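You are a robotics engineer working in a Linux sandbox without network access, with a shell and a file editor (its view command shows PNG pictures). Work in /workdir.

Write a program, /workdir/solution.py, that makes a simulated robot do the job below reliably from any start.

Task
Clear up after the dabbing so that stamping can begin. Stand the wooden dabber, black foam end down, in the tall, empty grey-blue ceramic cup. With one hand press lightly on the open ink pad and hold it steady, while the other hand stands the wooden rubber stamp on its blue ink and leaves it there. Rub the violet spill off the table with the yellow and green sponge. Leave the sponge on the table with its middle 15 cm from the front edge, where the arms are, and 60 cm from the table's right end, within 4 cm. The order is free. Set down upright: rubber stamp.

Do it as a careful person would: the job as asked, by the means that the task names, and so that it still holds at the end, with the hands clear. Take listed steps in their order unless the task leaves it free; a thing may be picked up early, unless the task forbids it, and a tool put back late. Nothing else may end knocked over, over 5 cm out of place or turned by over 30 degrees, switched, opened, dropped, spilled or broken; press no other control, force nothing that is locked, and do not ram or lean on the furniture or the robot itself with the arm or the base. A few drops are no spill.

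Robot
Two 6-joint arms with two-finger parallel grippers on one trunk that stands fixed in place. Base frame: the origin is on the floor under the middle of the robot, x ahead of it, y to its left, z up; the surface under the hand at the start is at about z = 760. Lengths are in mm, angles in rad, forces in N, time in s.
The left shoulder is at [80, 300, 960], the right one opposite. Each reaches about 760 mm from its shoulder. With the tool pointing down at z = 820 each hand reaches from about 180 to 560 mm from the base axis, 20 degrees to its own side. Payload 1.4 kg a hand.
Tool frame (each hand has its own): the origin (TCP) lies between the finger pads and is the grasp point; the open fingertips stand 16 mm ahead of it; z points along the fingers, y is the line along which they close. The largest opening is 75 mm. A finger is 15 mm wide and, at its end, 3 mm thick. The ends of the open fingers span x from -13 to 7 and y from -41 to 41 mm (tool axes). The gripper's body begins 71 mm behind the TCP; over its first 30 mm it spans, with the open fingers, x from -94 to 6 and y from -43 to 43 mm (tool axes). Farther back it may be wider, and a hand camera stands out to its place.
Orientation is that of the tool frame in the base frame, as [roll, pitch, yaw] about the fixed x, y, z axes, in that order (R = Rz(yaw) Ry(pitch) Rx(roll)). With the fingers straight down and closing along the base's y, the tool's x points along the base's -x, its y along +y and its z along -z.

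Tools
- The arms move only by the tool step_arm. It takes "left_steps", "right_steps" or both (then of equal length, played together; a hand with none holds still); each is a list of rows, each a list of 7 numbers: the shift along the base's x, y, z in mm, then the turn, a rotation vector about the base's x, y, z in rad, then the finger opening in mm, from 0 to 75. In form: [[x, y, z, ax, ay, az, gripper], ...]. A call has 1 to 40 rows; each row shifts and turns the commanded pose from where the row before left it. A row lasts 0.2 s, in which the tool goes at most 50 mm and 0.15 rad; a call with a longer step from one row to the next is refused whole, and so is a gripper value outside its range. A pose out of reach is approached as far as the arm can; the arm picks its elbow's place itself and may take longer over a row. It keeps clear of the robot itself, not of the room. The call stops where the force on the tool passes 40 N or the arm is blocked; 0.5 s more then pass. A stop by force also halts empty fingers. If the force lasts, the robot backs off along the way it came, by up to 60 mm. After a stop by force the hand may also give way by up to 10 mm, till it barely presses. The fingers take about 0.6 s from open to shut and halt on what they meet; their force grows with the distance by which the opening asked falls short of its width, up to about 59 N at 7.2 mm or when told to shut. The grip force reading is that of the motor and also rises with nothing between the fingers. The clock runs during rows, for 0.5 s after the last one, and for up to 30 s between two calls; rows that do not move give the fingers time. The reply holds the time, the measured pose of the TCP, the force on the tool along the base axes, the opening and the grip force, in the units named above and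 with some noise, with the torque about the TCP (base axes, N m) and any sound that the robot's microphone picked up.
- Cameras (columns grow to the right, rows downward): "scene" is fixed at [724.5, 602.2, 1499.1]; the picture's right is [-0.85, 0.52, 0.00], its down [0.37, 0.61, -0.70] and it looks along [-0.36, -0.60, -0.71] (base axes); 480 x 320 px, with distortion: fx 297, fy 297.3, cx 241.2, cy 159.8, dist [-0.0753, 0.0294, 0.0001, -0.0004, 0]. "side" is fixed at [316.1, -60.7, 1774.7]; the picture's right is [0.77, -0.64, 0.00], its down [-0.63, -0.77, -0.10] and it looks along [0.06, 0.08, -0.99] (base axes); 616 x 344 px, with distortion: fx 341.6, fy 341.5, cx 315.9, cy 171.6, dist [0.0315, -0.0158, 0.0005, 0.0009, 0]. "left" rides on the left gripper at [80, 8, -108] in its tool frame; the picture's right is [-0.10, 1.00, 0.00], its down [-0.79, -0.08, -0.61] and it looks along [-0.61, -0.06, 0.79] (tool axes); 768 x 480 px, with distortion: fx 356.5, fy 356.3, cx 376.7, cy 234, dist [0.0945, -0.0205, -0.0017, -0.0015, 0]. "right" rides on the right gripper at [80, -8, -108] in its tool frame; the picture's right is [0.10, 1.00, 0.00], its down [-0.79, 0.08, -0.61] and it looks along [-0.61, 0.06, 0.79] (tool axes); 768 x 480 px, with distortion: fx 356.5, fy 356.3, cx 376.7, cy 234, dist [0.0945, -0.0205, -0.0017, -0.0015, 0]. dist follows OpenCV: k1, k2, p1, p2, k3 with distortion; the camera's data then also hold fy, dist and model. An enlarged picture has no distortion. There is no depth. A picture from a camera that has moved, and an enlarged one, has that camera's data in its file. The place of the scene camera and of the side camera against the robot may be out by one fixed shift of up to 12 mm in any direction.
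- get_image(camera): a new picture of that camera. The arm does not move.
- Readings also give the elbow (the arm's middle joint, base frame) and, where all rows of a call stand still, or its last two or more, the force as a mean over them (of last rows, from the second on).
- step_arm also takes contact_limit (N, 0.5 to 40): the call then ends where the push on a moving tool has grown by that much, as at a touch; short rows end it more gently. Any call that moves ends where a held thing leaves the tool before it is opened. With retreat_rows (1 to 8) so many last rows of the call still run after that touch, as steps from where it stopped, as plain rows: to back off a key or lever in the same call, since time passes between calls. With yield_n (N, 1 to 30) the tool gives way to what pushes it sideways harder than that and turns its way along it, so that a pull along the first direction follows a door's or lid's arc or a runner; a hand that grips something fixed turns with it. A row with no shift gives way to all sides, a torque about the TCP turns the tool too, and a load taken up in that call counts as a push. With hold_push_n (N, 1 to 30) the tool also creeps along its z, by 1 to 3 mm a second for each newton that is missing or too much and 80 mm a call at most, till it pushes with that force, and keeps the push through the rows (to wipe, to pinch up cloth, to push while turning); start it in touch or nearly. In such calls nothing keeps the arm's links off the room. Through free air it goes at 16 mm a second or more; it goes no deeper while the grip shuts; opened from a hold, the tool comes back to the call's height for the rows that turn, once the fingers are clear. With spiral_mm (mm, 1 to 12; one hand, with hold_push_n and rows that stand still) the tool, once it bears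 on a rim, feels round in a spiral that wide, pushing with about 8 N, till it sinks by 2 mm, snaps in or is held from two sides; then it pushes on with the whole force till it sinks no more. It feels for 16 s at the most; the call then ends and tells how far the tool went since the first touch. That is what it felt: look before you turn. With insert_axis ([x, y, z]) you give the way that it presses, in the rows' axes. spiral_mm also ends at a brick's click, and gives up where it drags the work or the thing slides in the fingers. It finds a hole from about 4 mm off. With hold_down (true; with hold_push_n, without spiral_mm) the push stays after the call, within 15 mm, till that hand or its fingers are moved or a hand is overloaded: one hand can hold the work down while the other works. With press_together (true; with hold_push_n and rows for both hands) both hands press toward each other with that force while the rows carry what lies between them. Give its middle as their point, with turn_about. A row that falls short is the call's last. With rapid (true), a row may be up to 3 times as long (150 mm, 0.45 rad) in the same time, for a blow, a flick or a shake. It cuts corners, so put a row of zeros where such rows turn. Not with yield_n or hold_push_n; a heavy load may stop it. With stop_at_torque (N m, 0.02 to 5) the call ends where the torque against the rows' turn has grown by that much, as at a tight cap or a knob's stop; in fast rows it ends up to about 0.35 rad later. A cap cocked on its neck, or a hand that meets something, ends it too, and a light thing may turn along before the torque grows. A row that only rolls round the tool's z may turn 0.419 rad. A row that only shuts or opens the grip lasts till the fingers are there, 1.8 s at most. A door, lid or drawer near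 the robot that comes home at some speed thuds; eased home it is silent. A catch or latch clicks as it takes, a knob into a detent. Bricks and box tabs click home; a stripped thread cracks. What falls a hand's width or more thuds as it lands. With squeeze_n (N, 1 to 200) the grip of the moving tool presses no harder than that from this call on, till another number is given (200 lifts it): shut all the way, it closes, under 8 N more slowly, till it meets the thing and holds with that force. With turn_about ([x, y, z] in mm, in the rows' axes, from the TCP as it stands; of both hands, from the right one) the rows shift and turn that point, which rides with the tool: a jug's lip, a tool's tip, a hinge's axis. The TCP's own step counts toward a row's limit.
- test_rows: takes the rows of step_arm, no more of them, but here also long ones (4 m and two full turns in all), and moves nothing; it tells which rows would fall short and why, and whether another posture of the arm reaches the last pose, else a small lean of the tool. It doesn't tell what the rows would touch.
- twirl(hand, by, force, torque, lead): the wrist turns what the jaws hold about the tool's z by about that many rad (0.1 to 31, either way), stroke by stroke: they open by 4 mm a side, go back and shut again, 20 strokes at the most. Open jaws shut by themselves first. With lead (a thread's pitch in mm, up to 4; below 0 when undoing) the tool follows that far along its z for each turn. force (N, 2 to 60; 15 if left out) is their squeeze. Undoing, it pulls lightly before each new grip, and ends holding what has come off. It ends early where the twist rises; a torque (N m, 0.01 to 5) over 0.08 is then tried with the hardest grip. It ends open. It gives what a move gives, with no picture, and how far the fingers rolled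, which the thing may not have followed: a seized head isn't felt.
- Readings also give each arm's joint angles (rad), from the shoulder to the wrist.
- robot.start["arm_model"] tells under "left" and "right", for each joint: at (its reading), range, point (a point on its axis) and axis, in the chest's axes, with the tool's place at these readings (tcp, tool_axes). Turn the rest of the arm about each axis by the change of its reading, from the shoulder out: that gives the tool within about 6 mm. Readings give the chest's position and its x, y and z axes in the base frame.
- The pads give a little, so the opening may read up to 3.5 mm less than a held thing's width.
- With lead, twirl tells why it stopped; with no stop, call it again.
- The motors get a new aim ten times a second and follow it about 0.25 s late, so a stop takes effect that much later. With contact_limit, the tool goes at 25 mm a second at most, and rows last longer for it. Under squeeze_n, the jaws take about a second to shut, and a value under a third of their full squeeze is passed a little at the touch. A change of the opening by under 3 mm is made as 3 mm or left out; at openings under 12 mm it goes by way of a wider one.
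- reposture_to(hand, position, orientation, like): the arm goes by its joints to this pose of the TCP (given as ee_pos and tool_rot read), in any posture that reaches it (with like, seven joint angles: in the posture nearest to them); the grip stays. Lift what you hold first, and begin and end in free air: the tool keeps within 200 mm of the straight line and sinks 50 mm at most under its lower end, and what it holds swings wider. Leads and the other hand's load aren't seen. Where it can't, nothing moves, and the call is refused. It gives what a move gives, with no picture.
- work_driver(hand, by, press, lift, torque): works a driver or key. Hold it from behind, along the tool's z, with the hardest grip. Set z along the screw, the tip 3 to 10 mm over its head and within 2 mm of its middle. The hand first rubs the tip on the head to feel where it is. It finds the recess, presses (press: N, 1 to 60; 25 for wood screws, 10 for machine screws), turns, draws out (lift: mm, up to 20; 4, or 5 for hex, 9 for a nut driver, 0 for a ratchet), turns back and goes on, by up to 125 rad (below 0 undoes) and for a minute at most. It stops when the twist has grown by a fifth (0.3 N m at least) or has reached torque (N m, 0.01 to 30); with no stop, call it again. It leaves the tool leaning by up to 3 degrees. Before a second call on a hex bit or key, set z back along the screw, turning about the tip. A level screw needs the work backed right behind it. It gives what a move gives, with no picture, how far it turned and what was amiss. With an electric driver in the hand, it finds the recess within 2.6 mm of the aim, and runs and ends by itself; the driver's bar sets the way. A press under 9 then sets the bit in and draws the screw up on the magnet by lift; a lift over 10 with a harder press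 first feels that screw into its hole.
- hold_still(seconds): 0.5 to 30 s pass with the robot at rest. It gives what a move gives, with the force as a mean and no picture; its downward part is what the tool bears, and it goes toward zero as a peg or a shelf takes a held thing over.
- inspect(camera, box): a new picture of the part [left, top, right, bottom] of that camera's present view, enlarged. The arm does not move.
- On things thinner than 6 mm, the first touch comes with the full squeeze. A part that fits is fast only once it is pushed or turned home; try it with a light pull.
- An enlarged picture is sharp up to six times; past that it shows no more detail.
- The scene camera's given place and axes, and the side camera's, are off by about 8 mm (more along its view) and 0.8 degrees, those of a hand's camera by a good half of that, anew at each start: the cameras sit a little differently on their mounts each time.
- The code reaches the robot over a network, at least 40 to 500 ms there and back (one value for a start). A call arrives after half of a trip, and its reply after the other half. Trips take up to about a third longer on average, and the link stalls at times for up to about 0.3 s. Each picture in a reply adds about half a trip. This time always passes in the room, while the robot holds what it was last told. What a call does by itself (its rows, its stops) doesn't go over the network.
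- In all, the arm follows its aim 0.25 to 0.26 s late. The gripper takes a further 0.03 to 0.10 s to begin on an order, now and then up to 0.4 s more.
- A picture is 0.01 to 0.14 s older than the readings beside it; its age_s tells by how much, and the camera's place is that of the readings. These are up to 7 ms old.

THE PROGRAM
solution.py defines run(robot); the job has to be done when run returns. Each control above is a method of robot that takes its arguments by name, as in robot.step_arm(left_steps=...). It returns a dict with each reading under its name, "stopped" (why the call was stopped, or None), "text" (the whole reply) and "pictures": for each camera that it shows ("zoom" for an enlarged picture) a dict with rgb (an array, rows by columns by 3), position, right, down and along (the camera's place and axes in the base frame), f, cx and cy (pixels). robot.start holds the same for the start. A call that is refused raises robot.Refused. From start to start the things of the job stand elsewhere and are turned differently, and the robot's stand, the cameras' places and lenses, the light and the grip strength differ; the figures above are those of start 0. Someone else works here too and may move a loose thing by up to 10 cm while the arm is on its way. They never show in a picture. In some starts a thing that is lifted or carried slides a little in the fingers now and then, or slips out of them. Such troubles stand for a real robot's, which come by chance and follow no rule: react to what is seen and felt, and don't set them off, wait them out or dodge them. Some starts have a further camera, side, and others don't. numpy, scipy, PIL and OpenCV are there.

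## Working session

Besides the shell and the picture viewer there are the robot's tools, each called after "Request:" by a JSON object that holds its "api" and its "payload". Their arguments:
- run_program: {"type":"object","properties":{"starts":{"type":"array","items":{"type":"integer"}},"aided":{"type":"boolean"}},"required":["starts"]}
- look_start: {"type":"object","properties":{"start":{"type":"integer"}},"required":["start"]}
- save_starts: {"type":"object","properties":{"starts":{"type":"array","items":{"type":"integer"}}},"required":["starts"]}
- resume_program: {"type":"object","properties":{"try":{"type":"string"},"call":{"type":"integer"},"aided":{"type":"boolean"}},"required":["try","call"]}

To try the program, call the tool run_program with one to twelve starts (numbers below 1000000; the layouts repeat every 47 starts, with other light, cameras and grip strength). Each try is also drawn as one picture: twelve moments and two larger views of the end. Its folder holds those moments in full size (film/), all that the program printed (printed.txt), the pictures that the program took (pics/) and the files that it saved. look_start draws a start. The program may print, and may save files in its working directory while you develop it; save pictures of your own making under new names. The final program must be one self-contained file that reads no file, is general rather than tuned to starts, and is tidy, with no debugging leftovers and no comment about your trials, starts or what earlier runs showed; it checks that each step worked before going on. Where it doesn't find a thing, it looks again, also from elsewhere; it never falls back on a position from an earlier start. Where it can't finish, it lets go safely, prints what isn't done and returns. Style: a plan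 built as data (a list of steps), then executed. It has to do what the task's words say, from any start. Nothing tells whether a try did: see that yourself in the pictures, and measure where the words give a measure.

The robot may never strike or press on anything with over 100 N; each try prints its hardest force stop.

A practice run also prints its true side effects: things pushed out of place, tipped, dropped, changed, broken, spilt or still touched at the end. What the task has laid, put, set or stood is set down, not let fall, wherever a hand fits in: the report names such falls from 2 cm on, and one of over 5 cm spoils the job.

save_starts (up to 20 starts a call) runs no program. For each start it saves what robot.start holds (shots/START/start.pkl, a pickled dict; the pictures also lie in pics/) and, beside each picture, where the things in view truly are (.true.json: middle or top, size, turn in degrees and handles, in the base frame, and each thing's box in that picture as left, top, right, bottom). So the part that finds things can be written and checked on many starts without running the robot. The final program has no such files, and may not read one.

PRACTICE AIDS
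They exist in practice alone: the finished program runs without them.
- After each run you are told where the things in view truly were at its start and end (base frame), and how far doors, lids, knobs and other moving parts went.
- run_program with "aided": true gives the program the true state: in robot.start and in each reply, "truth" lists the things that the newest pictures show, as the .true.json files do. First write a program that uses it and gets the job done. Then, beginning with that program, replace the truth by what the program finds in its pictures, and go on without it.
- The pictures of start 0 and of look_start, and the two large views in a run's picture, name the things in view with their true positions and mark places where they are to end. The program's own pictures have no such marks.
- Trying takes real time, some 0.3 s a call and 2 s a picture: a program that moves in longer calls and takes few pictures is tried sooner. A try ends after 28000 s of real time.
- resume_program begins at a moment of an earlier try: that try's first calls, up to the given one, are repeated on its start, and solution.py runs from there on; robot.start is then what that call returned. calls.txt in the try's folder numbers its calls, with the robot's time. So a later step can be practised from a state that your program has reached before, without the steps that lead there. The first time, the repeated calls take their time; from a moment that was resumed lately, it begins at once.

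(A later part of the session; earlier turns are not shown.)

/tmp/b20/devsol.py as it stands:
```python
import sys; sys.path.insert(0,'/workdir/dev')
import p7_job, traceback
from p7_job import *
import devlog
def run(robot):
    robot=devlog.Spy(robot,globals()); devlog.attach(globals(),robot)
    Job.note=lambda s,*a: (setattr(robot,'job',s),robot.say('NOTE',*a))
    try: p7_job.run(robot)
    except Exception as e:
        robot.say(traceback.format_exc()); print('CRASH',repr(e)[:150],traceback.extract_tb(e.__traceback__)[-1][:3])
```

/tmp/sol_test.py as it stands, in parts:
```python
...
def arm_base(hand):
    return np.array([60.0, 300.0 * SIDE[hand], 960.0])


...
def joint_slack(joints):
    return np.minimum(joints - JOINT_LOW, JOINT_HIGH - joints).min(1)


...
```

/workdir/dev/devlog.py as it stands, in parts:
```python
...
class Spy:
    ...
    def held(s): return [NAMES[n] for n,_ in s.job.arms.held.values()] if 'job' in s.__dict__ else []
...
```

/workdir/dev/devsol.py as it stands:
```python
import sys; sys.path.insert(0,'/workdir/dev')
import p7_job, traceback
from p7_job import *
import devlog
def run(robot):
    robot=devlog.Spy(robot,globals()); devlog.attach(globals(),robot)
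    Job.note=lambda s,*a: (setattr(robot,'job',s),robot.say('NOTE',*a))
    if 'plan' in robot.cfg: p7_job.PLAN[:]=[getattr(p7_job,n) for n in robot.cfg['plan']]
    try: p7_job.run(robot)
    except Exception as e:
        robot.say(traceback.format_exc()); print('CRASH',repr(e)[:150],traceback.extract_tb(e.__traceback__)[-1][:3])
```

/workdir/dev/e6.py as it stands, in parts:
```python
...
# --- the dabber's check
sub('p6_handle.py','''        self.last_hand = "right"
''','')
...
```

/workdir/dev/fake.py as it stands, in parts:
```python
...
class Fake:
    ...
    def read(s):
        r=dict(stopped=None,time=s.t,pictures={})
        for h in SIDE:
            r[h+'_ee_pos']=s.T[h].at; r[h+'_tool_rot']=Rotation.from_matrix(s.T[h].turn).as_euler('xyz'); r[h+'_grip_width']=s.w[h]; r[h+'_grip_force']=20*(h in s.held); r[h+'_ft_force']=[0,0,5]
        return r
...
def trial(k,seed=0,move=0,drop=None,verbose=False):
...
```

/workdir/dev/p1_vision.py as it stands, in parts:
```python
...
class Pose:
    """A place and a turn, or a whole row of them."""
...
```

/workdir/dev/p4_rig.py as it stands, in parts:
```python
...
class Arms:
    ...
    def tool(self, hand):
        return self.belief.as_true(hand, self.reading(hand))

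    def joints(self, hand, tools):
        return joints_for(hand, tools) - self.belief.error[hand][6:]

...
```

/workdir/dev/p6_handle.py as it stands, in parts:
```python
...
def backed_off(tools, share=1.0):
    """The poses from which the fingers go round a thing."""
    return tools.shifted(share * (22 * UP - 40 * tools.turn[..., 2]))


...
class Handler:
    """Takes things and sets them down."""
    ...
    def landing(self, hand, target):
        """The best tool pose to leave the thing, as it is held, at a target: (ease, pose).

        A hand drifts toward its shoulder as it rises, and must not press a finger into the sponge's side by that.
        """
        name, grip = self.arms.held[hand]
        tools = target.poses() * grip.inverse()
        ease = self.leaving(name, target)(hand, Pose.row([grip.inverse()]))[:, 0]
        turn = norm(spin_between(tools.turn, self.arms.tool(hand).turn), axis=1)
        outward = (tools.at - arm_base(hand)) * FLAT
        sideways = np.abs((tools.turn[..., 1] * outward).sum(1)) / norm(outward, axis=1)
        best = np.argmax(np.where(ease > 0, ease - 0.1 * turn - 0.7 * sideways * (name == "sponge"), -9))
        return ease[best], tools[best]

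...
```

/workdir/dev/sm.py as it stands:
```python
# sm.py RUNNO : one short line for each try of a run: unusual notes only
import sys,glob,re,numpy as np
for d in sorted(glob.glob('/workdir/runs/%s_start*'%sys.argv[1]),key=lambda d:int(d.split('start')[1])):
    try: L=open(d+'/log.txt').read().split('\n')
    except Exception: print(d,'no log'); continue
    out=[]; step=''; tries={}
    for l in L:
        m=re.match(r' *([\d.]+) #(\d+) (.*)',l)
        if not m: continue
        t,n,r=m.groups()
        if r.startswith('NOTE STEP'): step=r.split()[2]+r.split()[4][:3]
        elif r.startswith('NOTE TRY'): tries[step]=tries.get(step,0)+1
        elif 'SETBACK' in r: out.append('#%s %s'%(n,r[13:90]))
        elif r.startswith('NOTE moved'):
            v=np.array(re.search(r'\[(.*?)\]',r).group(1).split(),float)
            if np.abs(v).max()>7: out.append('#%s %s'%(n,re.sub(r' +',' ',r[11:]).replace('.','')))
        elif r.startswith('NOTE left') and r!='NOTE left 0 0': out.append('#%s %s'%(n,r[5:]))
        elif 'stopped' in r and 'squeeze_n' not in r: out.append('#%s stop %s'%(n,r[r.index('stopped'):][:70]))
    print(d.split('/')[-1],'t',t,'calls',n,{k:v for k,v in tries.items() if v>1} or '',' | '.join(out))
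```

```bash
cd /workdir/dev; python3 - <<'EOF'
def sub(f,old,new):
    s=open(f).read(); assert s.count(old)==1,(f,old,s.count(old)); open(f,'w').write(s.replace(old,new))
sub('p6_handle.py','''        best = np.argmax(np.where(ease > 0, ease - 0.1 * turn - 0.7 * sideways * (name == "sponge"), -9))
''','''        score = np.minimum(ease, 5 * ease - 1) - 0.1 * turn - 1.4 * sideways * (name == "sponge")
        best = np.argmax(np.where(ease > 0, score, -9))
''')
EOF
cat > dbg.py <<'EOF'
import fake,sys
from p7_job import *
so=Handler.release; out=[]
def rel(s,hand,tool):
    if s.arms.held[hand][0]=='sponge':
        o=(tool.at-arm_base(hand))*FLAT; out.append('%s%.1f/%.1f'%(hand[0],abs(tool.turn[:,1]@o)/norm(o),joint_slack(s.arms.joints(hand,Pose.row([backed_off(tool)])))[0]/.3))
    so(s,hand,tool)
Handler.release=rel
def one(k):
    out.clear(); ok=fake.trial(k)[0]; return '%d%s:%s'%(k,'' if ok else 'FAIL',','.join(out))
import multiprocessing as mp
print(' '.join(mp.Pool(2).map(one,range(47),1)))
EOF
OMP_NUM_THREADS=1 python3 dbg.py; cp devsol.py ../solution.py
```

```text
0:r0.1/0.6 1:r0.0/3.1 2:r0.1/0.6 3:r0.0/2.9 4:r0.0/3.3 5:r0.0/2.4 6:r0.1/2.8 7:r0.1/3.1 8:r0.0/2.3 9:r0.1/2.8 10:r0.1/2.9 11:r0.1/2.9 12:r0.1/2.8 13:r0.1/2.8 14:r0.0/1.7 15:r0.3/0.7 16:r0.0/2.4 17:r0.0/3.0 18:r0.0/2.3 19:r0.1/2.9 20:r0.1/3.1 21:r0.1/3.1 22:r0.0/0.8 23:r0.1/1.3 24:r0.1/0.6 25:r0.1/2.9 26:r0.1/2.8 27:r0.1/3.1 28:r0.0/3.6 29:r0.0/2.8 30:r0.0/3.1 31:r0.1/3.5 32:r0.1/3.4 33:r0.0/2.8 34:r0.1/2.8 35:r0.1/2.3 36:r0.1/2.8 37:r0.1/2.8 38:r0.0/2.3 39:r0.0/2.8 40:r0.1/3.1 41:r0.1/3.1 42:r0.1/2.3 43:r0.1/3.3 44:r0.1/2.9 45:r0.0/2.4 46:r0.0/2.8
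```

Request:
{"api": "run_program", "payload": {"starts": [300048,300070,300071,300072,300073,300074,300075,300076,300077,300078,300079,300080], "aided": true}}

```text
start 300048: the program ran to its end; ended at 337 s after 192 calls; force stops 0; side effects: none; picture: runs/044_start300048/film.png
truly, at the start (base frame, mm): varnish dabber middle [439.0, 257.0, 810.0], turned -12.0 degrees; brush pot middle [576.0, -99.0, 807.0], turned 2.0 degrees; rubber stamp middle [593.0, 351.0, 799.0], turned 142.0 degrees; ink pad middle [640.0, 63.0, 768.0], turned 167.0 degrees; ink pad top [648.0, 98.0, 774.0], turned 167.0 degrees; sponge middle [442.0, -217.0, 776.0]; craft table top [738.0, -50.0, 760.0], turned -90.0 degrees; paint rag middle [687.0, -466.0, 761.0], its own corners [[606.0, -399.0, 761.0], [625.0, -546.0, 763.0], [767.0, -531.0, 767.0], [754.0, -386.0, 762.0]], 100% lying open; yellow wide brush middle [710.0, 409.0, 765.0], turned 3.0 degrees; turntable plate middle [750.0, 280.0, 801.0], turned to -0.0 degrees (shut 0.0, open 360.0); paint palette middle [744.0, -247.0, 765.0], turned -89.0 degrees; painting turntable middle [750.0, 280.0, 776.0], turned -90.0 degrees; old silver disc middle [690.0, 530.0, 761.0], turned -78.0 degrees; yellow wide brush bristles middle [803.0, 414.0, 766.0], turned to 0.3 degrees (shut 0.0, open 65.0); rinse jar middle [820.0, -415.0, 805.0], turned -90.0 degrees
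truly, at the end (base frame, mm): varnish dabber middle [581.0, -108.0, 816.0], turned -75.0 degrees; brush pot middle [575.0, -102.0, 807.0], turned 3.0 degrees; rubber stamp middle [650.0, 100.0, 813.0], turned 167.0 degrees; ink pad middle [642.0, 64.0, 768.0], turned 167.0 degrees; ink pad top [650.0, 100.0, 774.0], turned 167.0 degrees; sponge middle [498.0, -261.0, 776.0]; craft table top [738.0, -50.0, 760.0], turned -90.0 degrees
truly, parts that move: turntable plate turns from 0 (shut) to 360 (open) degrees: -0 at the start, -0 to -0 on the way, -0 at the end; yellow wide brush bristles turns from 0 (shut) to 65 (open) degrees: 0.3 at the start, 0.3 to 0.3 on the way, 0.3 at the end; brown flat brush bristles turns from 0 (shut) to 65 (open) degrees: 0.2 at the start, 0.2 to 0.2 on the way, 0.2 at the end; red liner brush bristles turns from 0 (shut) to 65 (open) degrees: 0.8 at the start, 0.8 to 0.8 on the way, 0.8 at the end

start 300070: the program ran to its end; ended at 362 s after 203 calls; force stops 0; side effects: none; picture: runs/044_start300070/film.png
truly, at the start (base frame, mm): varnish dabber middle [460.0, -3.0, 810.0], turned 116.0 degrees; brush pot middle [510.0, -134.0, 807.0], turned 7.0 degrees; rubber stamp middle [443.0, 300.0, 799.0], turned 125.0 degrees; ink pad middle [591.0, 44.0, 768.0], turned -39.0 degrees; ink pad top [568.0, 16.0, 774.0], turned -39.0 degrees; sponge middle [327.0, -246.0, 776.0]; craft table top [688.0, -100.0, 760.0], turned -90.0 degrees; yellow wide brush middle [660.0, 359.0, 765.0], turned 3.0 degrees; paint palette middle [694.0, -297.0, 765.0], turned -89.0 degrees; turntable plate middle [700.0, 230.0, 801.0], turned to -0.0 degrees (shut 0.0, open 360.0); old silver disc middle [640.0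, 480.0, 761.0], turned -78.0 degrees; painting turntable middle [700.0, 230.0, 776.0], turned -90.0 degrees; paint rag middle [637.0, -516.0, 761.0], its own corners [[556.0, -449.0, 761.0], [575.0, -596.0, 763.0], [717.0, -581.0, 767.0], [704.0, -436.0, 762.0]], 100% lying open; yellow wide brush bristles middle [753.0, 364.0, 766.0], turned to 0.3 degrees (shut 0.0, open 65.0); half-painted disc middle [746.0, -119.0, 761.0], turned 12.0 degrees; rinse jar middle [770.0, -465.0, 805.0], turned -90.0 degrees
truly, at the end (base frame, mm): varnish dabber middle [511.0, -133.0, 816.0], turned 120.0 degrees; brush pot middle [510.0, -134.0, 807.0], turned 7.0 degrees; rubber stamp middle [572.0, 15.0, 813.0], turned 140.0 degrees; ink pad middle [591.0, 44.0, 768.0], turned -39.0 degrees; ink pad top [568.0, 16.0, 774.0], turned -39.0 degrees; sponge middle [445.0, -307.0, 776.0]; craft table top [688.0, -100.0, 760.0], turned -90.0 degrees; yellow wide brush middle [660.0, 359.0, 765.0], turned 3.0 degrees; old silver disc middle [640.0, 480.0, 761.0], turned -78.0 degrees
truly, parts that move: turntable plate turns from 0 (shut) to 360 (open) degrees: -0 at the start, -0 to -0 on the way, -0 at the end; yellow wide brush bristles turns from 0 (shut) to 65 (open) degrees: 0.3 at the start, 0.3 to 0.3 on the way, 0.3 at the end; brown flat brush bristles turns from 0 (shut) to 65 (open) degrees: 0.2 at the start, 0.2 to 0.2 on the way, 0.2 at the end

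start 300071: the program ran to its end; ended at 320 s after 191 calls; force stops 0; side effects: none; picture: runs/044_start300071/film.png
truly, at the start (base frame, mm): varnish dabber middle [443.0, 26.0, 810.0], turned 26.0 degrees; brush pot middle [507.0, -84.0, 807.0], turned 160.0 degrees; rubber stamp middle [418.0, 167.0, 799.0], turned -119.0 degrees; ink pad middle [634.0, 105.0, 768.0], turned 32.0 degrees; ink pad top [653.0, 74.0, 774.0], turned 32.0 degrees; sponge middle [488.0, -270.0, 776.0]; craft table top [688.0, -50.0, 760.0], turned -90.0 degrees; yellow wide brush middle [660.0, 409.0, 765.0], turned 3.0 degrees; turntable plate middle [700.0, 280.0, 801.0], turned to -0.0 degrees (shut 0.0, open 360.0); paint rag middle [637.0, -466.0, 761.0], its own corners [[556.0, -399.0, 761.0], [575.0, -546.0, 763.0], [717.0, -531.0, 767.0], [704.0, -386.0, 762.0]], 100% lying open; painting turntable middle [700.0, 280.0, 776.0], turned -90.0 degrees; paint palette middle [694.0, -247.0, 765.0], turned -89.0 degrees; old silver disc middle [640.0, 530.0, 761.0], turned -78.0 degrees; yellow wide brush bristles middle [753.0, 414.0, 766.0], turned to 0.3 degrees (shut 0.0, open 65.0); rinse jar middle [770.0, -415.0, 805.0], turned -90.0 degrees; half-painted disc middle [746.0, -69.0, 761.0], turned 12.0 degrees
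truly, at the end (base frame, mm): varnish dabber middle [506.0, -83.0, 816.0], turned 25.0 degrees; brush pot middle [507.0, -84.0, 807.0], turned 160.0 degrees; rubber stamp middle [656.0, 72.0, 813.0], turned -148.0 degrees; ink pad middle [634.0, 105.0, 768.0], turned 32.0 degrees; ink pad top [654.0, 75.0, 774.0], turned 32.0 degrees; sponge middle [437.0, -253.0, 776.0]; craft table top [688.0, -50.0, 760.0], turned -90.0 degrees; paint rag middle [637.0, -466.0, 761.0], its own corners [[556.0, -399.0, 761.0], [575.0, -546.0, 763.0], [717.0, -531.0, 767.0], [704.0, -386.0, 762.0]], 100% lying open
truly, parts that move: turntable plate turns from 0 (shut) to 360 (open) degrees: -0 at the start, -0 to -0 on the way, -0 at the end; yellow wide brush bristles turns from 0 (shut) to 65 (open) degrees: 0.3 at the start, 0.3 to 0.3 on the way, 0.3 at the end; brown flat brush bristles turns from 0 (shut) to 65 (open) degrees: 0.2 at the start, 0.2 to 0.2 on the way, 0.2 at the end; red liner brush bristles turns from 0 (shut) to 65 (open) degrees: 0.8 at the start, 0.8 to 0.8 on the way, 0.8 at the end; blue round brush bristles turns from 0 (shut) to 65 (open) degrees: 0.3 at the start, 0.3 to 0.3 on the way, 0.3 at the end

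start 300072: the program ran to its end; ended at 372 s after 200 calls; force stops 0; side effects: none; picture: runs/044_start300072/film.png
truly, at the start (base frame, mm): varnish dabber middle [440.0, 173.0, 810.0], turned 179.0 degrees; brush pot middle [561.0, -53.0, 807.0], turned 156.0 degrees; rubber stamp middle [610.0, 324.0, 799.0], turned 52.0 degrees; ink pad middle [677.0, 98.0, 768.0], turned 138.0 degrees; ink pad top [701.0, 125.0, 774.0], turned 138.0 degrees; sponge middle [459.0, -186.0, 776.0]; craft table top [738.0, -50.0, 760.0], turned -90.0 degrees; yellow wide brush middle [710.0, 409.0, 765.0], turned 3.0 degrees; paint rag middle [687.0, -466.0, 761.0], its own corners [[606.0, -399.0, 761.0], [625.0, -546.0, 763.0], [767.0, -531.0, 767.0], [754.0, -386.0, 762.0]], 100% lying open; turntable plate middle [750.0, 280.0, 801.0], turned to -0.0 degrees (shut 0.0, open 360.0); painting turntable middle [750.0, 280.0, 776.0], turned -90.0 degrees; paint palette middle [744.0, -247.0, 765.0], turned -89.0 degrees; old silver disc middle [690.0, 530.0, 761.0], turned -78.0 degrees; yellow wide brush bristles middle [803.0, 414.0, 766.0], turned to 0.3 degrees (shut 0.0, open 65.0); rinse jar middle [820.0, -415.0, 805.0], turned -90.0 degrees
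truly, at the end (base frame, mm): varnish dabber middle [564.0, -51.0, 816.0], turned 156.0 degrees; brush pot middle [560.0, -52.0, 807.0], turned 155.0 degrees; rubber stamp middle [706.0, 132.0, 813.0], turned -42.0 degrees; ink pad middle [676.0, 99.0, 768.0], turned 138.0 degrees; ink pad top [700.0, 125.0, 774.0], turned 138.0 degrees; sponge middle [485.0, -254.0, 776.0]; craft table top [738.0, -50.0, 760.0], turned -90.0 degrees
truly, parts that move: turntable plate turns from 0 (shut) to 360 (open) degrees: -0 at the start, -0 to -0 on the way, -0 at the end; yellow wide brush bristles turns from 0 (shut) to 65 (open) degrees: 0.3 at the start, 0.3 to 0.3 on the way, 0.3 at the end; brown flat brush bristles turns from 0 (shut) to 65 (open) degrees: 0.2 at the start, 0.2 to 0.2 on the way, 0.2 at the end; red liner brush bristles turns from 0 (shut) to 65 (open) degrees: 0.8 at the start, 0.8 to 0.8 on the way, 0.8 at the end

start 300073: the program ran to its end; ended at 319 s after 217 calls; force stops 0; side effects: none; picture: runs/044_start300073/film.png
truly, at the start (base frame, mm): varnish dabber middle [508.0, 78.0, 810.0], turned -71.0 degrees; brush pot middle [685.0, -49.0, 807.0], turned -65.0 degrees; rubber stamp middle [470.0, 190.0, 799.0], turned 55.0 degrees; ink pad middle [610.0, 225.0, 768.0], turned -99.0 degrees; ink pad top [574.0, 231.0, 774.0], turned -99.0 degrees; sponge middle [556.0, -210.0, 776.0]; craft table top [788.0, -50.0, 760.0], turned -90.0 degrees; paint rag middle [737.0, -466.0, 761.0], its own corners [[656.0, -399.0, 761.0], [675.0, -546.0, 763.0], [817.0, -531.0, 767.0], [804.0, -386.0, 762.0]], 100% lying open; yellow wide brush middle [760.0, 409.0, 765.0], turned 3.0 degrees; turntable plate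 middle [800.0, 280.0, 801.0], turned to -0.0 degrees (shut 0.0, open 360.0); paint palette middle [794.0, -247.0, 765.0], turned -89.0 degrees; painting turntable middle [800.0, 280.0, 776.0], turned -90.0 degrees; old silver disc middle [740.0, 530.0, 761.0], turned -78.0 degrees
truly, at the end (base frame, mm): varnish dabber middle [692.0, -45.0, 816.0], turned -39.0 degrees; brush pot middle [685.0, -49.0, 807.0], turned -65.0 degrees; rubber stamp middle [574.0, 234.0, 813.0], turned 81.0 degrees; ink pad middle [608.0, 223.0, 768.0], turned -99.0 degrees; ink pad top [572.0, 229.0, 774.0], turned -99.0 degrees; sponge middle [542.0, -254.0, 776.0]; craft table top [788.0, -50.0, 760.0], turned -90.0 degrees
truly, parts that move: turntable plate turns from 0 (shut) to 360 (open) degrees: -0 at the start, -0 to -0 on the way, -0 at the end; brown flat brush bristles turns from 0 (shut) to 65 (open) degrees: 0.2 at the start, 0.2 to 0.2 on the way, 0.2 at the end; yellow wide brush bristles turns from 0 (shut) to 65 (open) degrees: 0.3 at the start, 0.3 to 0.3 on the way, 0.3 at the end

start 300074: the program ran to its end; ended at 296 s after 205 calls; force stops 0; side effects: none; picture: runs/044_start300074/film.png
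truly, at the start (base frame, mm): varnish dabber middle [387.0, 148.0, 810.0], turned 89.0 degrees; brush pot middle [656.0, -23.0, 807.0], turned -49.0 degrees; rubber stamp middle [462.0, 370.0, 799.0], turned 23.0 degrees; ink pad middle [560.0, 182.0, 768.0], turned 173.0 degrees; ink pad top [565.0, 218.0, 774.0], turned 173.0 degrees; sponge middle [460.0, -257.0, 776.0]; craft table top [738.0, -50.0, 760.0], turned -90.0 degrees; paint rag middle [687.0, -466.0, 761.0], its own corners [[606.0, -399.0, 761.0], [625.0, -546.0, 763.0], [767.0, -531.0, 767.0], [754.0, -386.0, 762.0]], 100% lying open; yellow wide brush middle [710.0, 409.0, 765.0], turned 3.0 degrees; turntable plate middle [750.0, 280.0, 801.0], turned to -0.0 degrees (shut 0.0, open 360.0); paint palette middle [744.0, -247.0, 765.0], turned -89.0 degrees; painting turntable middle [750.0, 280.0, 776.0], turned -90.0 degrees; old silver disc middle [690.0, 530.0, 761.0], turned -78.0 degrees; rinse jar middle [820.0, -415.0, 805.0], turned -90.0 degrees
truly, at the end (base frame, mm): varnish dabber middle [666.0, -19.0, 816.0], turned 57.0 degrees; brush pot middle [656.0, -23.0, 807.0], turned -49.0 degrees; rubber stamp middle [569.0, 221.0, 813.0], turned -7.0 degrees; ink pad middle [563.0, 185.0, 768.0], turned 173.0 degrees; ink pad top [567.0, 221.0, 774.0], turned 173.0 degrees; sponge middle [490.0, -259.0, 776.0]; craft table top [738.0, -50.0, 760.0], turned -90.0 degrees
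truly, parts that move: turntable plate turns from 0 (shut) to 360 (open) degrees: -0 at the start, -0 to -0 on the way, -0 at the end; brown flat brush bristles turns from 0 (shut) to 65 (open) degrees: 0.2 at the start, 0.2 to 0.2 on the way, 0.2 at the end; red liner brush bristles turns from 0 (shut) to 65 (open) degrees: 0.8 at the start, 0.8 to 0.8 on the way, 0.8 at the end; yellow wide brush bristles turns from 0 (shut) to 65 (open) degrees: 0.3 at the start, 0.3 to 0.3 on the way, 0.3 at the end

start 300075: the program ran to its end; ended at 1311 s after 748 calls; force stops 0; side effects: sponge tipped; sponge on the floor; sponge was dropped, not set down; picture: runs/044_start300075/film.png
truly, at the start (base frame, mm): varnish dabber middle [422.0, 251.0, 810.0], turned -128.0 degrees; brush pot middle [626.0, -92.0, 807.0], turned -6.0 degrees; rubber stamp middle [579.0, 226.0, 799.0], turned -101.0 degrees; ink pad middle [498.0, 101.0, 768.0], turned 72.0 degrees; ink pad top [533.0, 90.0, 774.0], turned 72.0 degrees; sponge middle [440.0, -193.0, 776.0]; craft table top [688.0, -50.0, 760.0], turned -90.0 degrees; yellow wide brush middle [660.0, 409.0, 765.0], turned 3.0 degrees; turntable plate middle [700.0, 280.0, 801.0], turned to -0.0 degrees (shut 0.0, open 360.0); paint rag middle [637.0, -466.0, 761.0], its own corners [[556.0, -399.0, 761.0], [575.0, -546.0, 763.0], [717.0, -531.0, 767.0], [704.0, -386.0, 762.0]], 100% lying open; paint palette middle [694.0, -247.0, 765.0], turned -89.0 degrees; painting turntable middle [700.0, 280.0, 776.0], turned -90.0 degrees; old silver disc middle [640.0, 530.0, 761.0], turned -78.0 degrees; yellow wide brush bristles middle [753.0, 414.0, 766.0], turned to 0.3 degrees (shut 0.0, open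 65.0); rinse jar middle [770.0, -415.0, 805.0], turned -90.0 degrees; half-painted disc middle [746.0, -69.0, 761.0], turned 12.0 degrees
truly, at the end (base frame, mm): varnish dabber middle [634.0, -90.0, 816.0], turned -140.0 degrees; brush pot middle [627.0, -95.0, 807.0], turned -3.0 degrees; rubber stamp middle [544.0, 184.0, 813.0], turned -105.0 degrees; ink pad middle [509.0, 190.0, 768.0], turned 74.0 degrees; ink pad top [543.0, 181.0, 774.0], turned 74.0 degrees; craft table top [688.0, -50.0, 760.0], turned -90.0 degrees; paint rag middle [637.0, -466.0, 761.0], its own corners [[556.0, -399.0, 761.0], [575.0, -546.0, 763.0], [717.0, -531.0, 767.0], [704.0, -386.0, 762.0]], 100% lying open
truly, parts that move: turntable plate turns from 0 (shut) to 360 (open) degrees: -0 at the start, -0 to -0 on the way, -0 at the end; yellow wide brush bristles turns from 0 (shut) to 65 (open) degrees: 0.3 at the start, 0.3 to 0.3 on the way, 0.3 at the end; brown flat brush bristles turns from 0 (shut) to 65 (open) degrees: 0.2 at the start, 0.2 to 0.2 on the way, 0.2 at the end; red liner brush bristles turns from 0 (shut) to 65 (open) degrees: 0.8 at the start, 0.8 to 0.8 on the way, 0.8 at the end
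rub the spill off: the sponge is not seen
rub the spill off: the sponge is not seen
rub the spill off: the sponge is not seen
rub the spill off: the sponge is not seen
rub the spill off: the sponge is not seen
leave the sponge at its place: the sponge is not seen
leave the sponge at its place: the sponge is not seen
leave the sponge at its place: the sponge is not seen
leave the sponge at its place: the sponge is not seen
not done: rub the spill off
not done: leave the sponge at its place

start 300076: the program ran to its end; ended at 281 s after 199 calls; force stops 0; side effects: none; picture: runs/044_start300076/film.png
truly, at the start (base frame, mm): varnish dabber middle [469.0, 172.0, 810.0], turned -59.0 degrees; brush pot middle [669.0, 63.0, 807.0], turned -93.0 degrees; rubber stamp middle [407.0, 318.0, 799.0], turned 120.0 degrees; ink pad middle [642.0, 187.0, 768.0], turned 80.0 degrees; ink pad top [678.0, 181.0, 774.0], turned 80.0 degrees; sponge middle [519.0, -115.0, 776.0]; craft table top [738.0, 0.0, 760.0], turned -90.0 degrees; paint rag middle [687.0, -416.0, 761.0], its own corners [[606.0, -349.0, 761.0], [625.0, -496.0, 763.0], [767.0, -481.0, 767.0], [754.0, -336.0, 762.0]], 100% lying open; turntable plate middle [750.0, 330.0, 801.0], turned to -0.0 degrees (shut 0.0, open 360.0); painting turntable middle [750.0, 330.0, 776.0], turned -90.0 degrees; yellow wide brush middle [710.0, 459.0, 765.0], turned 3.0 degrees; paint palette middle [744.0, -197.0, 765.0], turned -89.0 degrees; old silver disc middle [690.0, 580.0, 761.0], turned -78.0 degrees; rinse jar middle [820.0, -365.0, 805.0], turned -90.0 degrees
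truly, at the end (base frame, mm): varnish dabber middle [682.0, 66.0, 816.0], turned -60.0 degrees; brush pot middle [670.0, 64.0, 807.0], turned -90.0 degrees; rubber stamp middle [678.0, 183.0, 813.0], turned 79.0 degrees; ink pad middle [642.0, 187.0, 768.0], turned 80.0 degrees; ink pad top [677.0, 181.0, 774.0], turned 80.0 degrees; sponge middle [487.0, -203.0, 776.0]; craft table top [738.0, 0.0, 760.0], turned -90.0 degrees
truly, parts that move: turntable plate turns from 0 (shut) to 360 (open) degrees: -0 at the start, -0 to -0 on the way, -0 at the end; brown flat brush bristles turns from 0 (shut) to 65 (open) degrees: 0.2 at the start, 0.2 to 0.2 on the way, 0.2 at the end; yellow wide brush bristles turns from 0 (shut) to 65 (open) degrees: 0.3 at the start, 0.3 to 0.3 on the way, 0.3 at the end; red liner brush bristles turns from 0 (shut) to 65 (open) degrees: 0.8 at the start, 0.8 to 0.8 on the way, 0.8 at the end

start 300077: the program ran to its end; ended at 270 s after 190 calls; force stops 0; side effects: none; picture: runs/044_start300077/film.png
truly, at the start (base frame, mm): varnish dabber middle [435.0, 85.0, 810.0], turned 173.0 degrees; brush pot middle [620.0, -2.0, 807.0], turned 8.0 degrees; rubber stamp middle [447.0, 164.0, 799.0], turned -52.0 degrees; ink pad middle [602.0, 140.0, 768.0], turned -167.0 degrees; ink pad top [594.0, 175.0, 774.0], turned -167.0 degrees; sponge middle [520.0, -267.0, 776.0]; craft table top [738.0, -100.0, 760.0], turned -90.0 degrees; yellow wide brush middle [710.0, 359.0, 765.0], turned 3.0 degrees; old silver disc middle [690.0, 480.0, 761.0], turned -78.0 degrees; paint palette middle [744.0, -297.0, 765.0], turned -89.0 degrees; turntable plate middle [750.0, 230.0, 801.0], turned to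 -0.0 degrees (shut 0.0, open 360.0); painting turntable middle [750.0, 230.0, 776.0], turned -90.0 degrees; paint rag middle [687.0, -516.0, 761.0], its own corners [[606.0, -449.0, 761.0], [625.0, -596.0, 763.0], [767.0, -581.0, 767.0], [754.0, -436.0, 762.0]], 100% lying open; yellow wide brush bristles middle [803.0, 364.0, 766.0], turned to 0.3 degrees (shut 0.0, open 65.0); sanding block middle [700.0, 610.0, 775.0], turned -5.0 degrees
truly, at the end (base frame, mm): varnish dabber middle [619.0, 2.0, 816.0], turned 174.0 degrees; brush pot middle [618.0, 1.0, 807.0], turned 8.0 degrees; rubber stamp middle [586.0, 177.0, 813.0], turned -165.0 degrees; ink pad middle [603.0, 141.0, 768.0], turned -167.0 degrees; ink pad top [594.0, 176.0, 774.0], turned -167.0 degrees; sponge middle [500.0, -310.0, 776.0]; craft table top [738.0, -100.0, 760.0], turned -90.0 degrees
truly, parts that move: turntable plate turns from 0 (shut) to 360 (open) degrees: -0 at the start, -0 to -0 on the way, -0 at the end; yellow wide brush bristles turns from 0 (shut) to 65 (open) degrees: 0.3 at the start, 0.3 to 0.3 on the way, 0.3 at the end; brown flat brush bristles turns from 0 (shut) to 65 (open) degrees: 0.2 at the start, 0.2 to 0.2 on the way, 0.2 at the end; red liner brush bristles turns from 0 (shut) to 65 (open) degrees: 0.8 at the start, 0.8 to 0.8 on the way, 0.8 at the end

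start 300078: the program ran to its end; ended at 272 s after 188 calls; force stops 0; side effects: none; picture: runs/044_start300078/film.png
truly, at the start (base frame, mm): varnish dabber middle [353.0, -3.0, 810.0], turned -45.0 degrees; brush pot middle [585.0, -49.0, 807.0], turned -62.0 degrees; rubber stamp middle [409.0, 316.0, 799.0], turned -160.0 degrees; ink pad middle [433.0, 131.0, 768.0], turned 64.0 degrees; ink pad top [466.0, 115.0, 774.0], turned 64.0 degrees; sponge middle [467.0, -218.0, 776.0]; craft table top [688.0, -100.0, 760.0], turned -90.0 degrees; yellow wide brush middle [660.0, 359.0, 765.0], turned 3.0 degrees; paint palette middle [694.0, -297.0, 765.0], turned -89.0 degrees; turntable plate middle [700.0, 230.0, 801.0], turned to -0.0 degrees (shut 0.0, open 360.0); old silver disc middle [640.0, 480.0, 761.0], turned -78.0 degrees; painting turntable middle [700.0, 230.0, 776.0], turned -90.0 degrees; paint rag middle [637.0, -516.0, 761.0], its own corners [[556.0, -449.0, 761.0], [575.0, -596.0, 763.0], [717.0, -581.0, 767.0], [704.0, -436.0, 762.0]], 100% lying open; yellow wide brush bristles middle [753.0, 364.0, 766.0], turned to 0.3 degrees (shut 0.0, open 65.0); half-painted disc middle [746.0, -119.0, 761.0], turned 12.0 degrees; rinse jar middle [770.0, -465.0, 805.0], turned -90.0 degrees
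truly, at the end (base frame, mm): varnish dabber middle [588.0, -44.0, 816.0], turned -63.0 degrees; brush pot middle [585.0, -49.0, 807.0], turned -61.0 degrees; rubber stamp middle [465.0, 114.0, 813.0], turned 64.0 degrees; ink pad middle [432.0, 131.0, 768.0], turned 65.0 degrees; ink pad top [465.0, 116.0, 774.0], turned 65.0 degrees; sponge middle [444.0, -308.0, 776.0]; craft table top [688.0, -100.0, 760.0], turned -90.0 degrees; yellow wide brush middle [660.0, 359.0, 765.0], turned 3.0 degrees
truly, parts that move: turntable plate turns from 0 (shut) to 360 (open) degrees: -0 at the start, -0 to -0 on the way, -0 at the end; yellow wide brush bristles turns from 0 (shut) to 65 (open) degrees: 0.3 at the start, 0.3 to 0.3 on the way, 0.3 at the end; brown flat brush bristles turns from 0 (shut) to 65 (open) degrees: 0.2 at the start, 0.2 to 0.2 on the way, 0.2 at the end

start 300079: the program ran to its end; ended at 301 s after 186 calls; force stops 0; side effects: none; picture: runs/044_start300079/film.png
truly, at the start (base frame, mm): varnish dabber middle [405.0, 234.0, 810.0], turned -151.0 degrees; brush pot middle [596.0, -70.0, 807.0], turned -104.0 degrees; rubber stamp middle [490.0, 294.0, 799.0], turned -127.0 degrees; ink pad middle [509.0, 104.0, 768.0], turned 119.0 degrees; ink pad top [541.0, 122.0, 774.0], turned 119.0 degrees; sponge middle [486.0, -176.0, 776.0]; craft table top [738.0, -50.0, 760.0], turned -90.0 degrees; yellow wide brush middle [710.0, 409.0, 765.0], turned 3.0 degrees; paint rag middle [687.0, -466.0, 761.0], its own corners [[606.0, -399.0, 761.0], [625.0, -546.0, 763.0], [767.0, -531.0, 767.0], [754.0, -386.0, 762.0]], 100% lying open; turntable plate middle [750.0, 280.0, 801.0], turned to -0.0 degrees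 (shut 0.0, open 360.0); paint palette middle [744.0, -247.0, 765.0], turned -89.0 degrees; painting turntable middle [750.0, 280.0, 776.0], turned -90.0 degrees; old silver disc middle [690.0, 530.0, 761.0], turned -78.0 degrees; yellow wide brush bristles middle [803.0, 414.0, 766.0], turned to 0.3 degrees (shut 0.0, open 65.0)
truly, at the end (base frame, mm): varnish dabber middle [606.0, -65.0, 816.0], turned -174.0 degrees; brush pot middle [598.0, -71.0, 807.0], turned -103.0 degrees; rubber stamp middle [541.0, 124.0, 813.0], turned 119.0 degrees; ink pad middle [508.0, 104.0, 768.0], turned 118.0 degrees; ink pad top [539.0, 122.0, 774.0], turned 118.0 degrees; sponge middle [492.0, -256.0, 776.0]; craft table top [738.0, -50.0, 760.0], turned -90.0 degrees
truly, parts that move: turntable plate turns from 0 (shut) to 360 (open) degrees: -0 at the start, -0 to -0 on the way, -0 at the end; yellow wide brush bristles turns from 0 (shut) to 65 (open) degrees: 0.3 at the start, 0.3 to 0.3 on the way, 0.3 at the end; brown flat brush bristles turns from 0 (shut) to 65 (open) degrees: 0.2 at the start, 0.2 to 0.2 on the way, 0.2 at the end; blue round brush bristles turns from 0 (shut) to 65 (open) degrees: 0.3 at the start, 0.3 to 0.3 on the way, 0.3 at the end

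start 300080: the program ran to its end; ended at 347 s after 193 calls; force stops 0; side effects: none; picture: runs/044_start300080/film.png
truly, at the start (base frame, mm): varnish dabber middle [412.0, 108.0, 810.0], turned -154.0 degrees; brush pot middle [650.0, -59.0, 807.0], turned -160.0 degrees; rubber stamp middle [529.0, 196.0, 799.0], turned 63.0 degrees; ink pad middle [717.0, 121.0, 768.0], turned -20.0 degrees; ink pad top [704.0, 87.0, 774.0], turned -20.0 degrees; sponge middle [431.0, -225.0, 776.0]; craft table top [788.0, -50.0, 760.0], turned -90.0 degrees; paint rag middle [737.0, -466.0, 761.0], its own corners [[656.0, -399.0, 761.0], [675.0, -546.0, 763.0], [817.0, -531.0, 767.0], [804.0, -386.0, 762.0]], 100% lying open; yellow wide brush middle [760.0, 409.0, 765.0], turned 3.0 degrees; turntable plate middle [800.0, 280.0, 801.0], turned to -0.0 degrees (shut 0.0, open 360.0); paint palette middle [794.0, -247.0, 765.0], turned -89.0 degrees; painting turntable middle [800.0, 280.0, 776.0], turned -90.0 degrees; old silver disc middle [740.0, 530.0, 761.0], turned -78.0 degrees
truly, at the end (base frame, mm): varnish dabber middle [663.0, -49.0, 816.0], turned -154.0 degrees; brush pot middle [654.0, -56.0, 807.0], turned -156.0 degrees; rubber stamp middle [713.0, 88.0, 813.0], turned -22.0 degrees; ink pad middle [718.0, 121.0, 768.0], turned -21.0 degrees; ink pad top [705.0, 88.0, 774.0], turned -21.0 degrees; sponge middle [548.0, -252.0, 776.0]; craft table top [788.0, -50.0, 760.0], turned -90.0 degrees
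truly, parts that move: turntable plate turns from 0 (shut) to 360 (open) degrees: -0 at the start, -0 to -0 on the way, -0 at the end; brown flat brush bristles turns from 0 (shut) to 65 (open) degrees: 0.2 at the start, 0.2 to 0.2 on the way, 0.2 at the end; yellow wide brush bristles turns from 0 (shut) to 65 (open) degrees: 0.3 at the start, 0.3 to 0.3 on the way, 0.3 at the end; red liner brush bristles turns from 0 (shut) to 65 (open) degrees: 0.8 at the start, 0.8 to 0.8 on the way, 0.8 at the end
```

```bash
cd /workdir/dev; mkdir -p bak/b26 && cp p*_*.py bak/b26/; python3 sm.py 044 | cut -c1-250 | tail -60
```

```text
044_start300048 t 337.0 calls 192  
044_start300070 t 362.0 calls 203  
044_start300071 t 320.2 calls 191  #141 left 0 2
044_start300072 t 372.2 calls 200  
044_start300073 t 318.5 calls 217  #168 left 0 2
044_start300074 t 295.5 calls 205  
044_start300075 t 1309.0 calls 748 {'rubspi': 5, 'leavespo': 4} #70 sponge [-3 -4 30] to [ 437 -197 806] tilt None | #71 sponge [ -7 -18 50] to [ 430 -215 856] tilt None | #73 sponge [-95 12 22] to [ 334 -203 880] tilt None | #75 sponge [-503 -157 -8
044_start300076 t 280.5 calls 199  #153 left 0 6
044_start300077 t 269.8 calls 190  #137 left 0 1
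044_start300078 t 271.7 calls 188  
044_start300079 t 301.0 calls 186  
044_start300080 t 346.7 calls 193  
```

```bash
cd /workdir; ls runs/044_start300075; head -c 5000 runs/044_start300075/printed.txt
```

```text
calls.txt
film
film.png
log.txt
look01.jpg
look02.jpg
look03.jpg
look04.jpg
look05.jpg
look06.jpg
look07.jpg
look08.jpg
look09.jpg
look10.jpg
look100.jpg
look101.jpg
look102.jpg
look103.jpg
look104.jpg
look105.jpg
look106.jpg
look107.jpg
look108.jpg
look109.jpg
look11.jpg
look110.jpg
look111.jpg
look112.jpg
look113.jpg
look114.jpg
look115.jpg
look116.jpg
look117.jpg
look118.jpg
look119.jpg
look12.jpg
look120.jpg
look121.jpg
look122.jpg
look123.jpg
look124.jpg
look125.jpg
look126.jpg
look127.jpg
look128.jpg
look129.jpg
look13.jpg
look130.jpg
look131.jpg
look132.jpg
look133.jpg
look134.jpg
look135.jpg
look136.jpg
look137.jpg
look138.jpg
look139.jpg
look14.jpg
look140.jpg
look141.jpg
look142.jpg
look143.jpg
look144.jpg
look145.jpg
look146.jpg
look147.jpg
look148.jpg
look149.jpg
look15.jpg
look150.jpg
look151.jpg
look152.jpg
look153.jpg
look154.jpg
look155.jpg
look156.jpg
look157.jpg
look158.jpg
look159.jpg
look16.jpg
look160.jpg
look161.jpg
look162.jpg
look163.jpg
look164.jpg
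look165.jpg
look166.jpg
look167.jpg
look168.jpg
look169.jpg
look17.jpg
look170.jpg
look171.jpg
look172.jpg
look173.jpg
look174.jpg
look175.jpg
look176.jpg
look177.jpg
look178.jpg
look179.jpg
look18.jpg
look180.jpg
look181.jpg
look182.jpg
look183.jpg
look184.jpg
look185.jpg
look186.jpg
look187.jpg
look188.jpg
look189.jpg
look19.jpg
look190.jpg
look191.jpg
look192.jpg
look193.jpg
look194.jpg
look195.jpg
look196.jpg
look197.jpg
look198.jpg
look199.jpg
look20.jpg
look200.jpg
look201.jpg
look202.jpg
look203.jpg
look204.jpg
look205.jpg
look206.jpg
look207.jpg
look208.jpg
look209.jpg
look21.jpg
look210.jpg
look22.jpg
look23.jpg
look24.jpg
look25.jpg
look26.jpg
look27.jpg
look28.jpg
look29.jpg
look30.jpg
look31.jpg
look32.jpg
look33.jpg
look34.jpg
look35.jpg
look36.jpg
look37.jpg
look38.jpg
look39.jpg
look40.jpg
look41.jpg
look42.jpg
look43.jpg
look44.jpg
look45.jpg
look46.jpg
look47.jpg
look48.jpg
look49.jpg
look50.jpg
look51.jpg
look52.jpg
look53.jpg
look54.jpg
look55.jpg
look56.jpg
look57.jpg
look58.jpg
look59.jpg
look60.jpg
look61.jpg
look62.jpg
look63.jpg
look64.jpg
look65.jpg
look66.jpg
look67.jpg
look68.jpg
look69.jpg
look70.jpg
look71.jpg
look72.jpg
look73.jpg
look74.jpg
look75.jpg
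look76.jpg
look77.jpg
look78.jpg
look79.jpg
look80.jpg
look81.jpg
look82.jpg
look83.jpg
look84.jpg
look85.jpg
look86.jpg
look87.jpg
look88.jpg
look89.jpg
look90.jpg
look91.jpg
look92.jpg
look93.jpg
look94.jpg
look95.jpg
look96.jpg
look97.jpg
look98.jpg
look99.jpg
pics
printed.txt
solution.py
stains.png
rub the spill off: the sponge is not seen
rub the spill off: the sponge is not seen
rub the spill off: the sponge is not seen
rub the spill off: the sponge is not seen
rub the spill off: the sponge is not seen
leave the sponge at its place: the sponge is not seen
leave the sponge at its place: the sponge is not seen
leave the sponge at its place: the sponge is not seen
leave the sponge at its place: the sponge is not seen
not done: rub the spill off
not done: leave the sponge at its place
```

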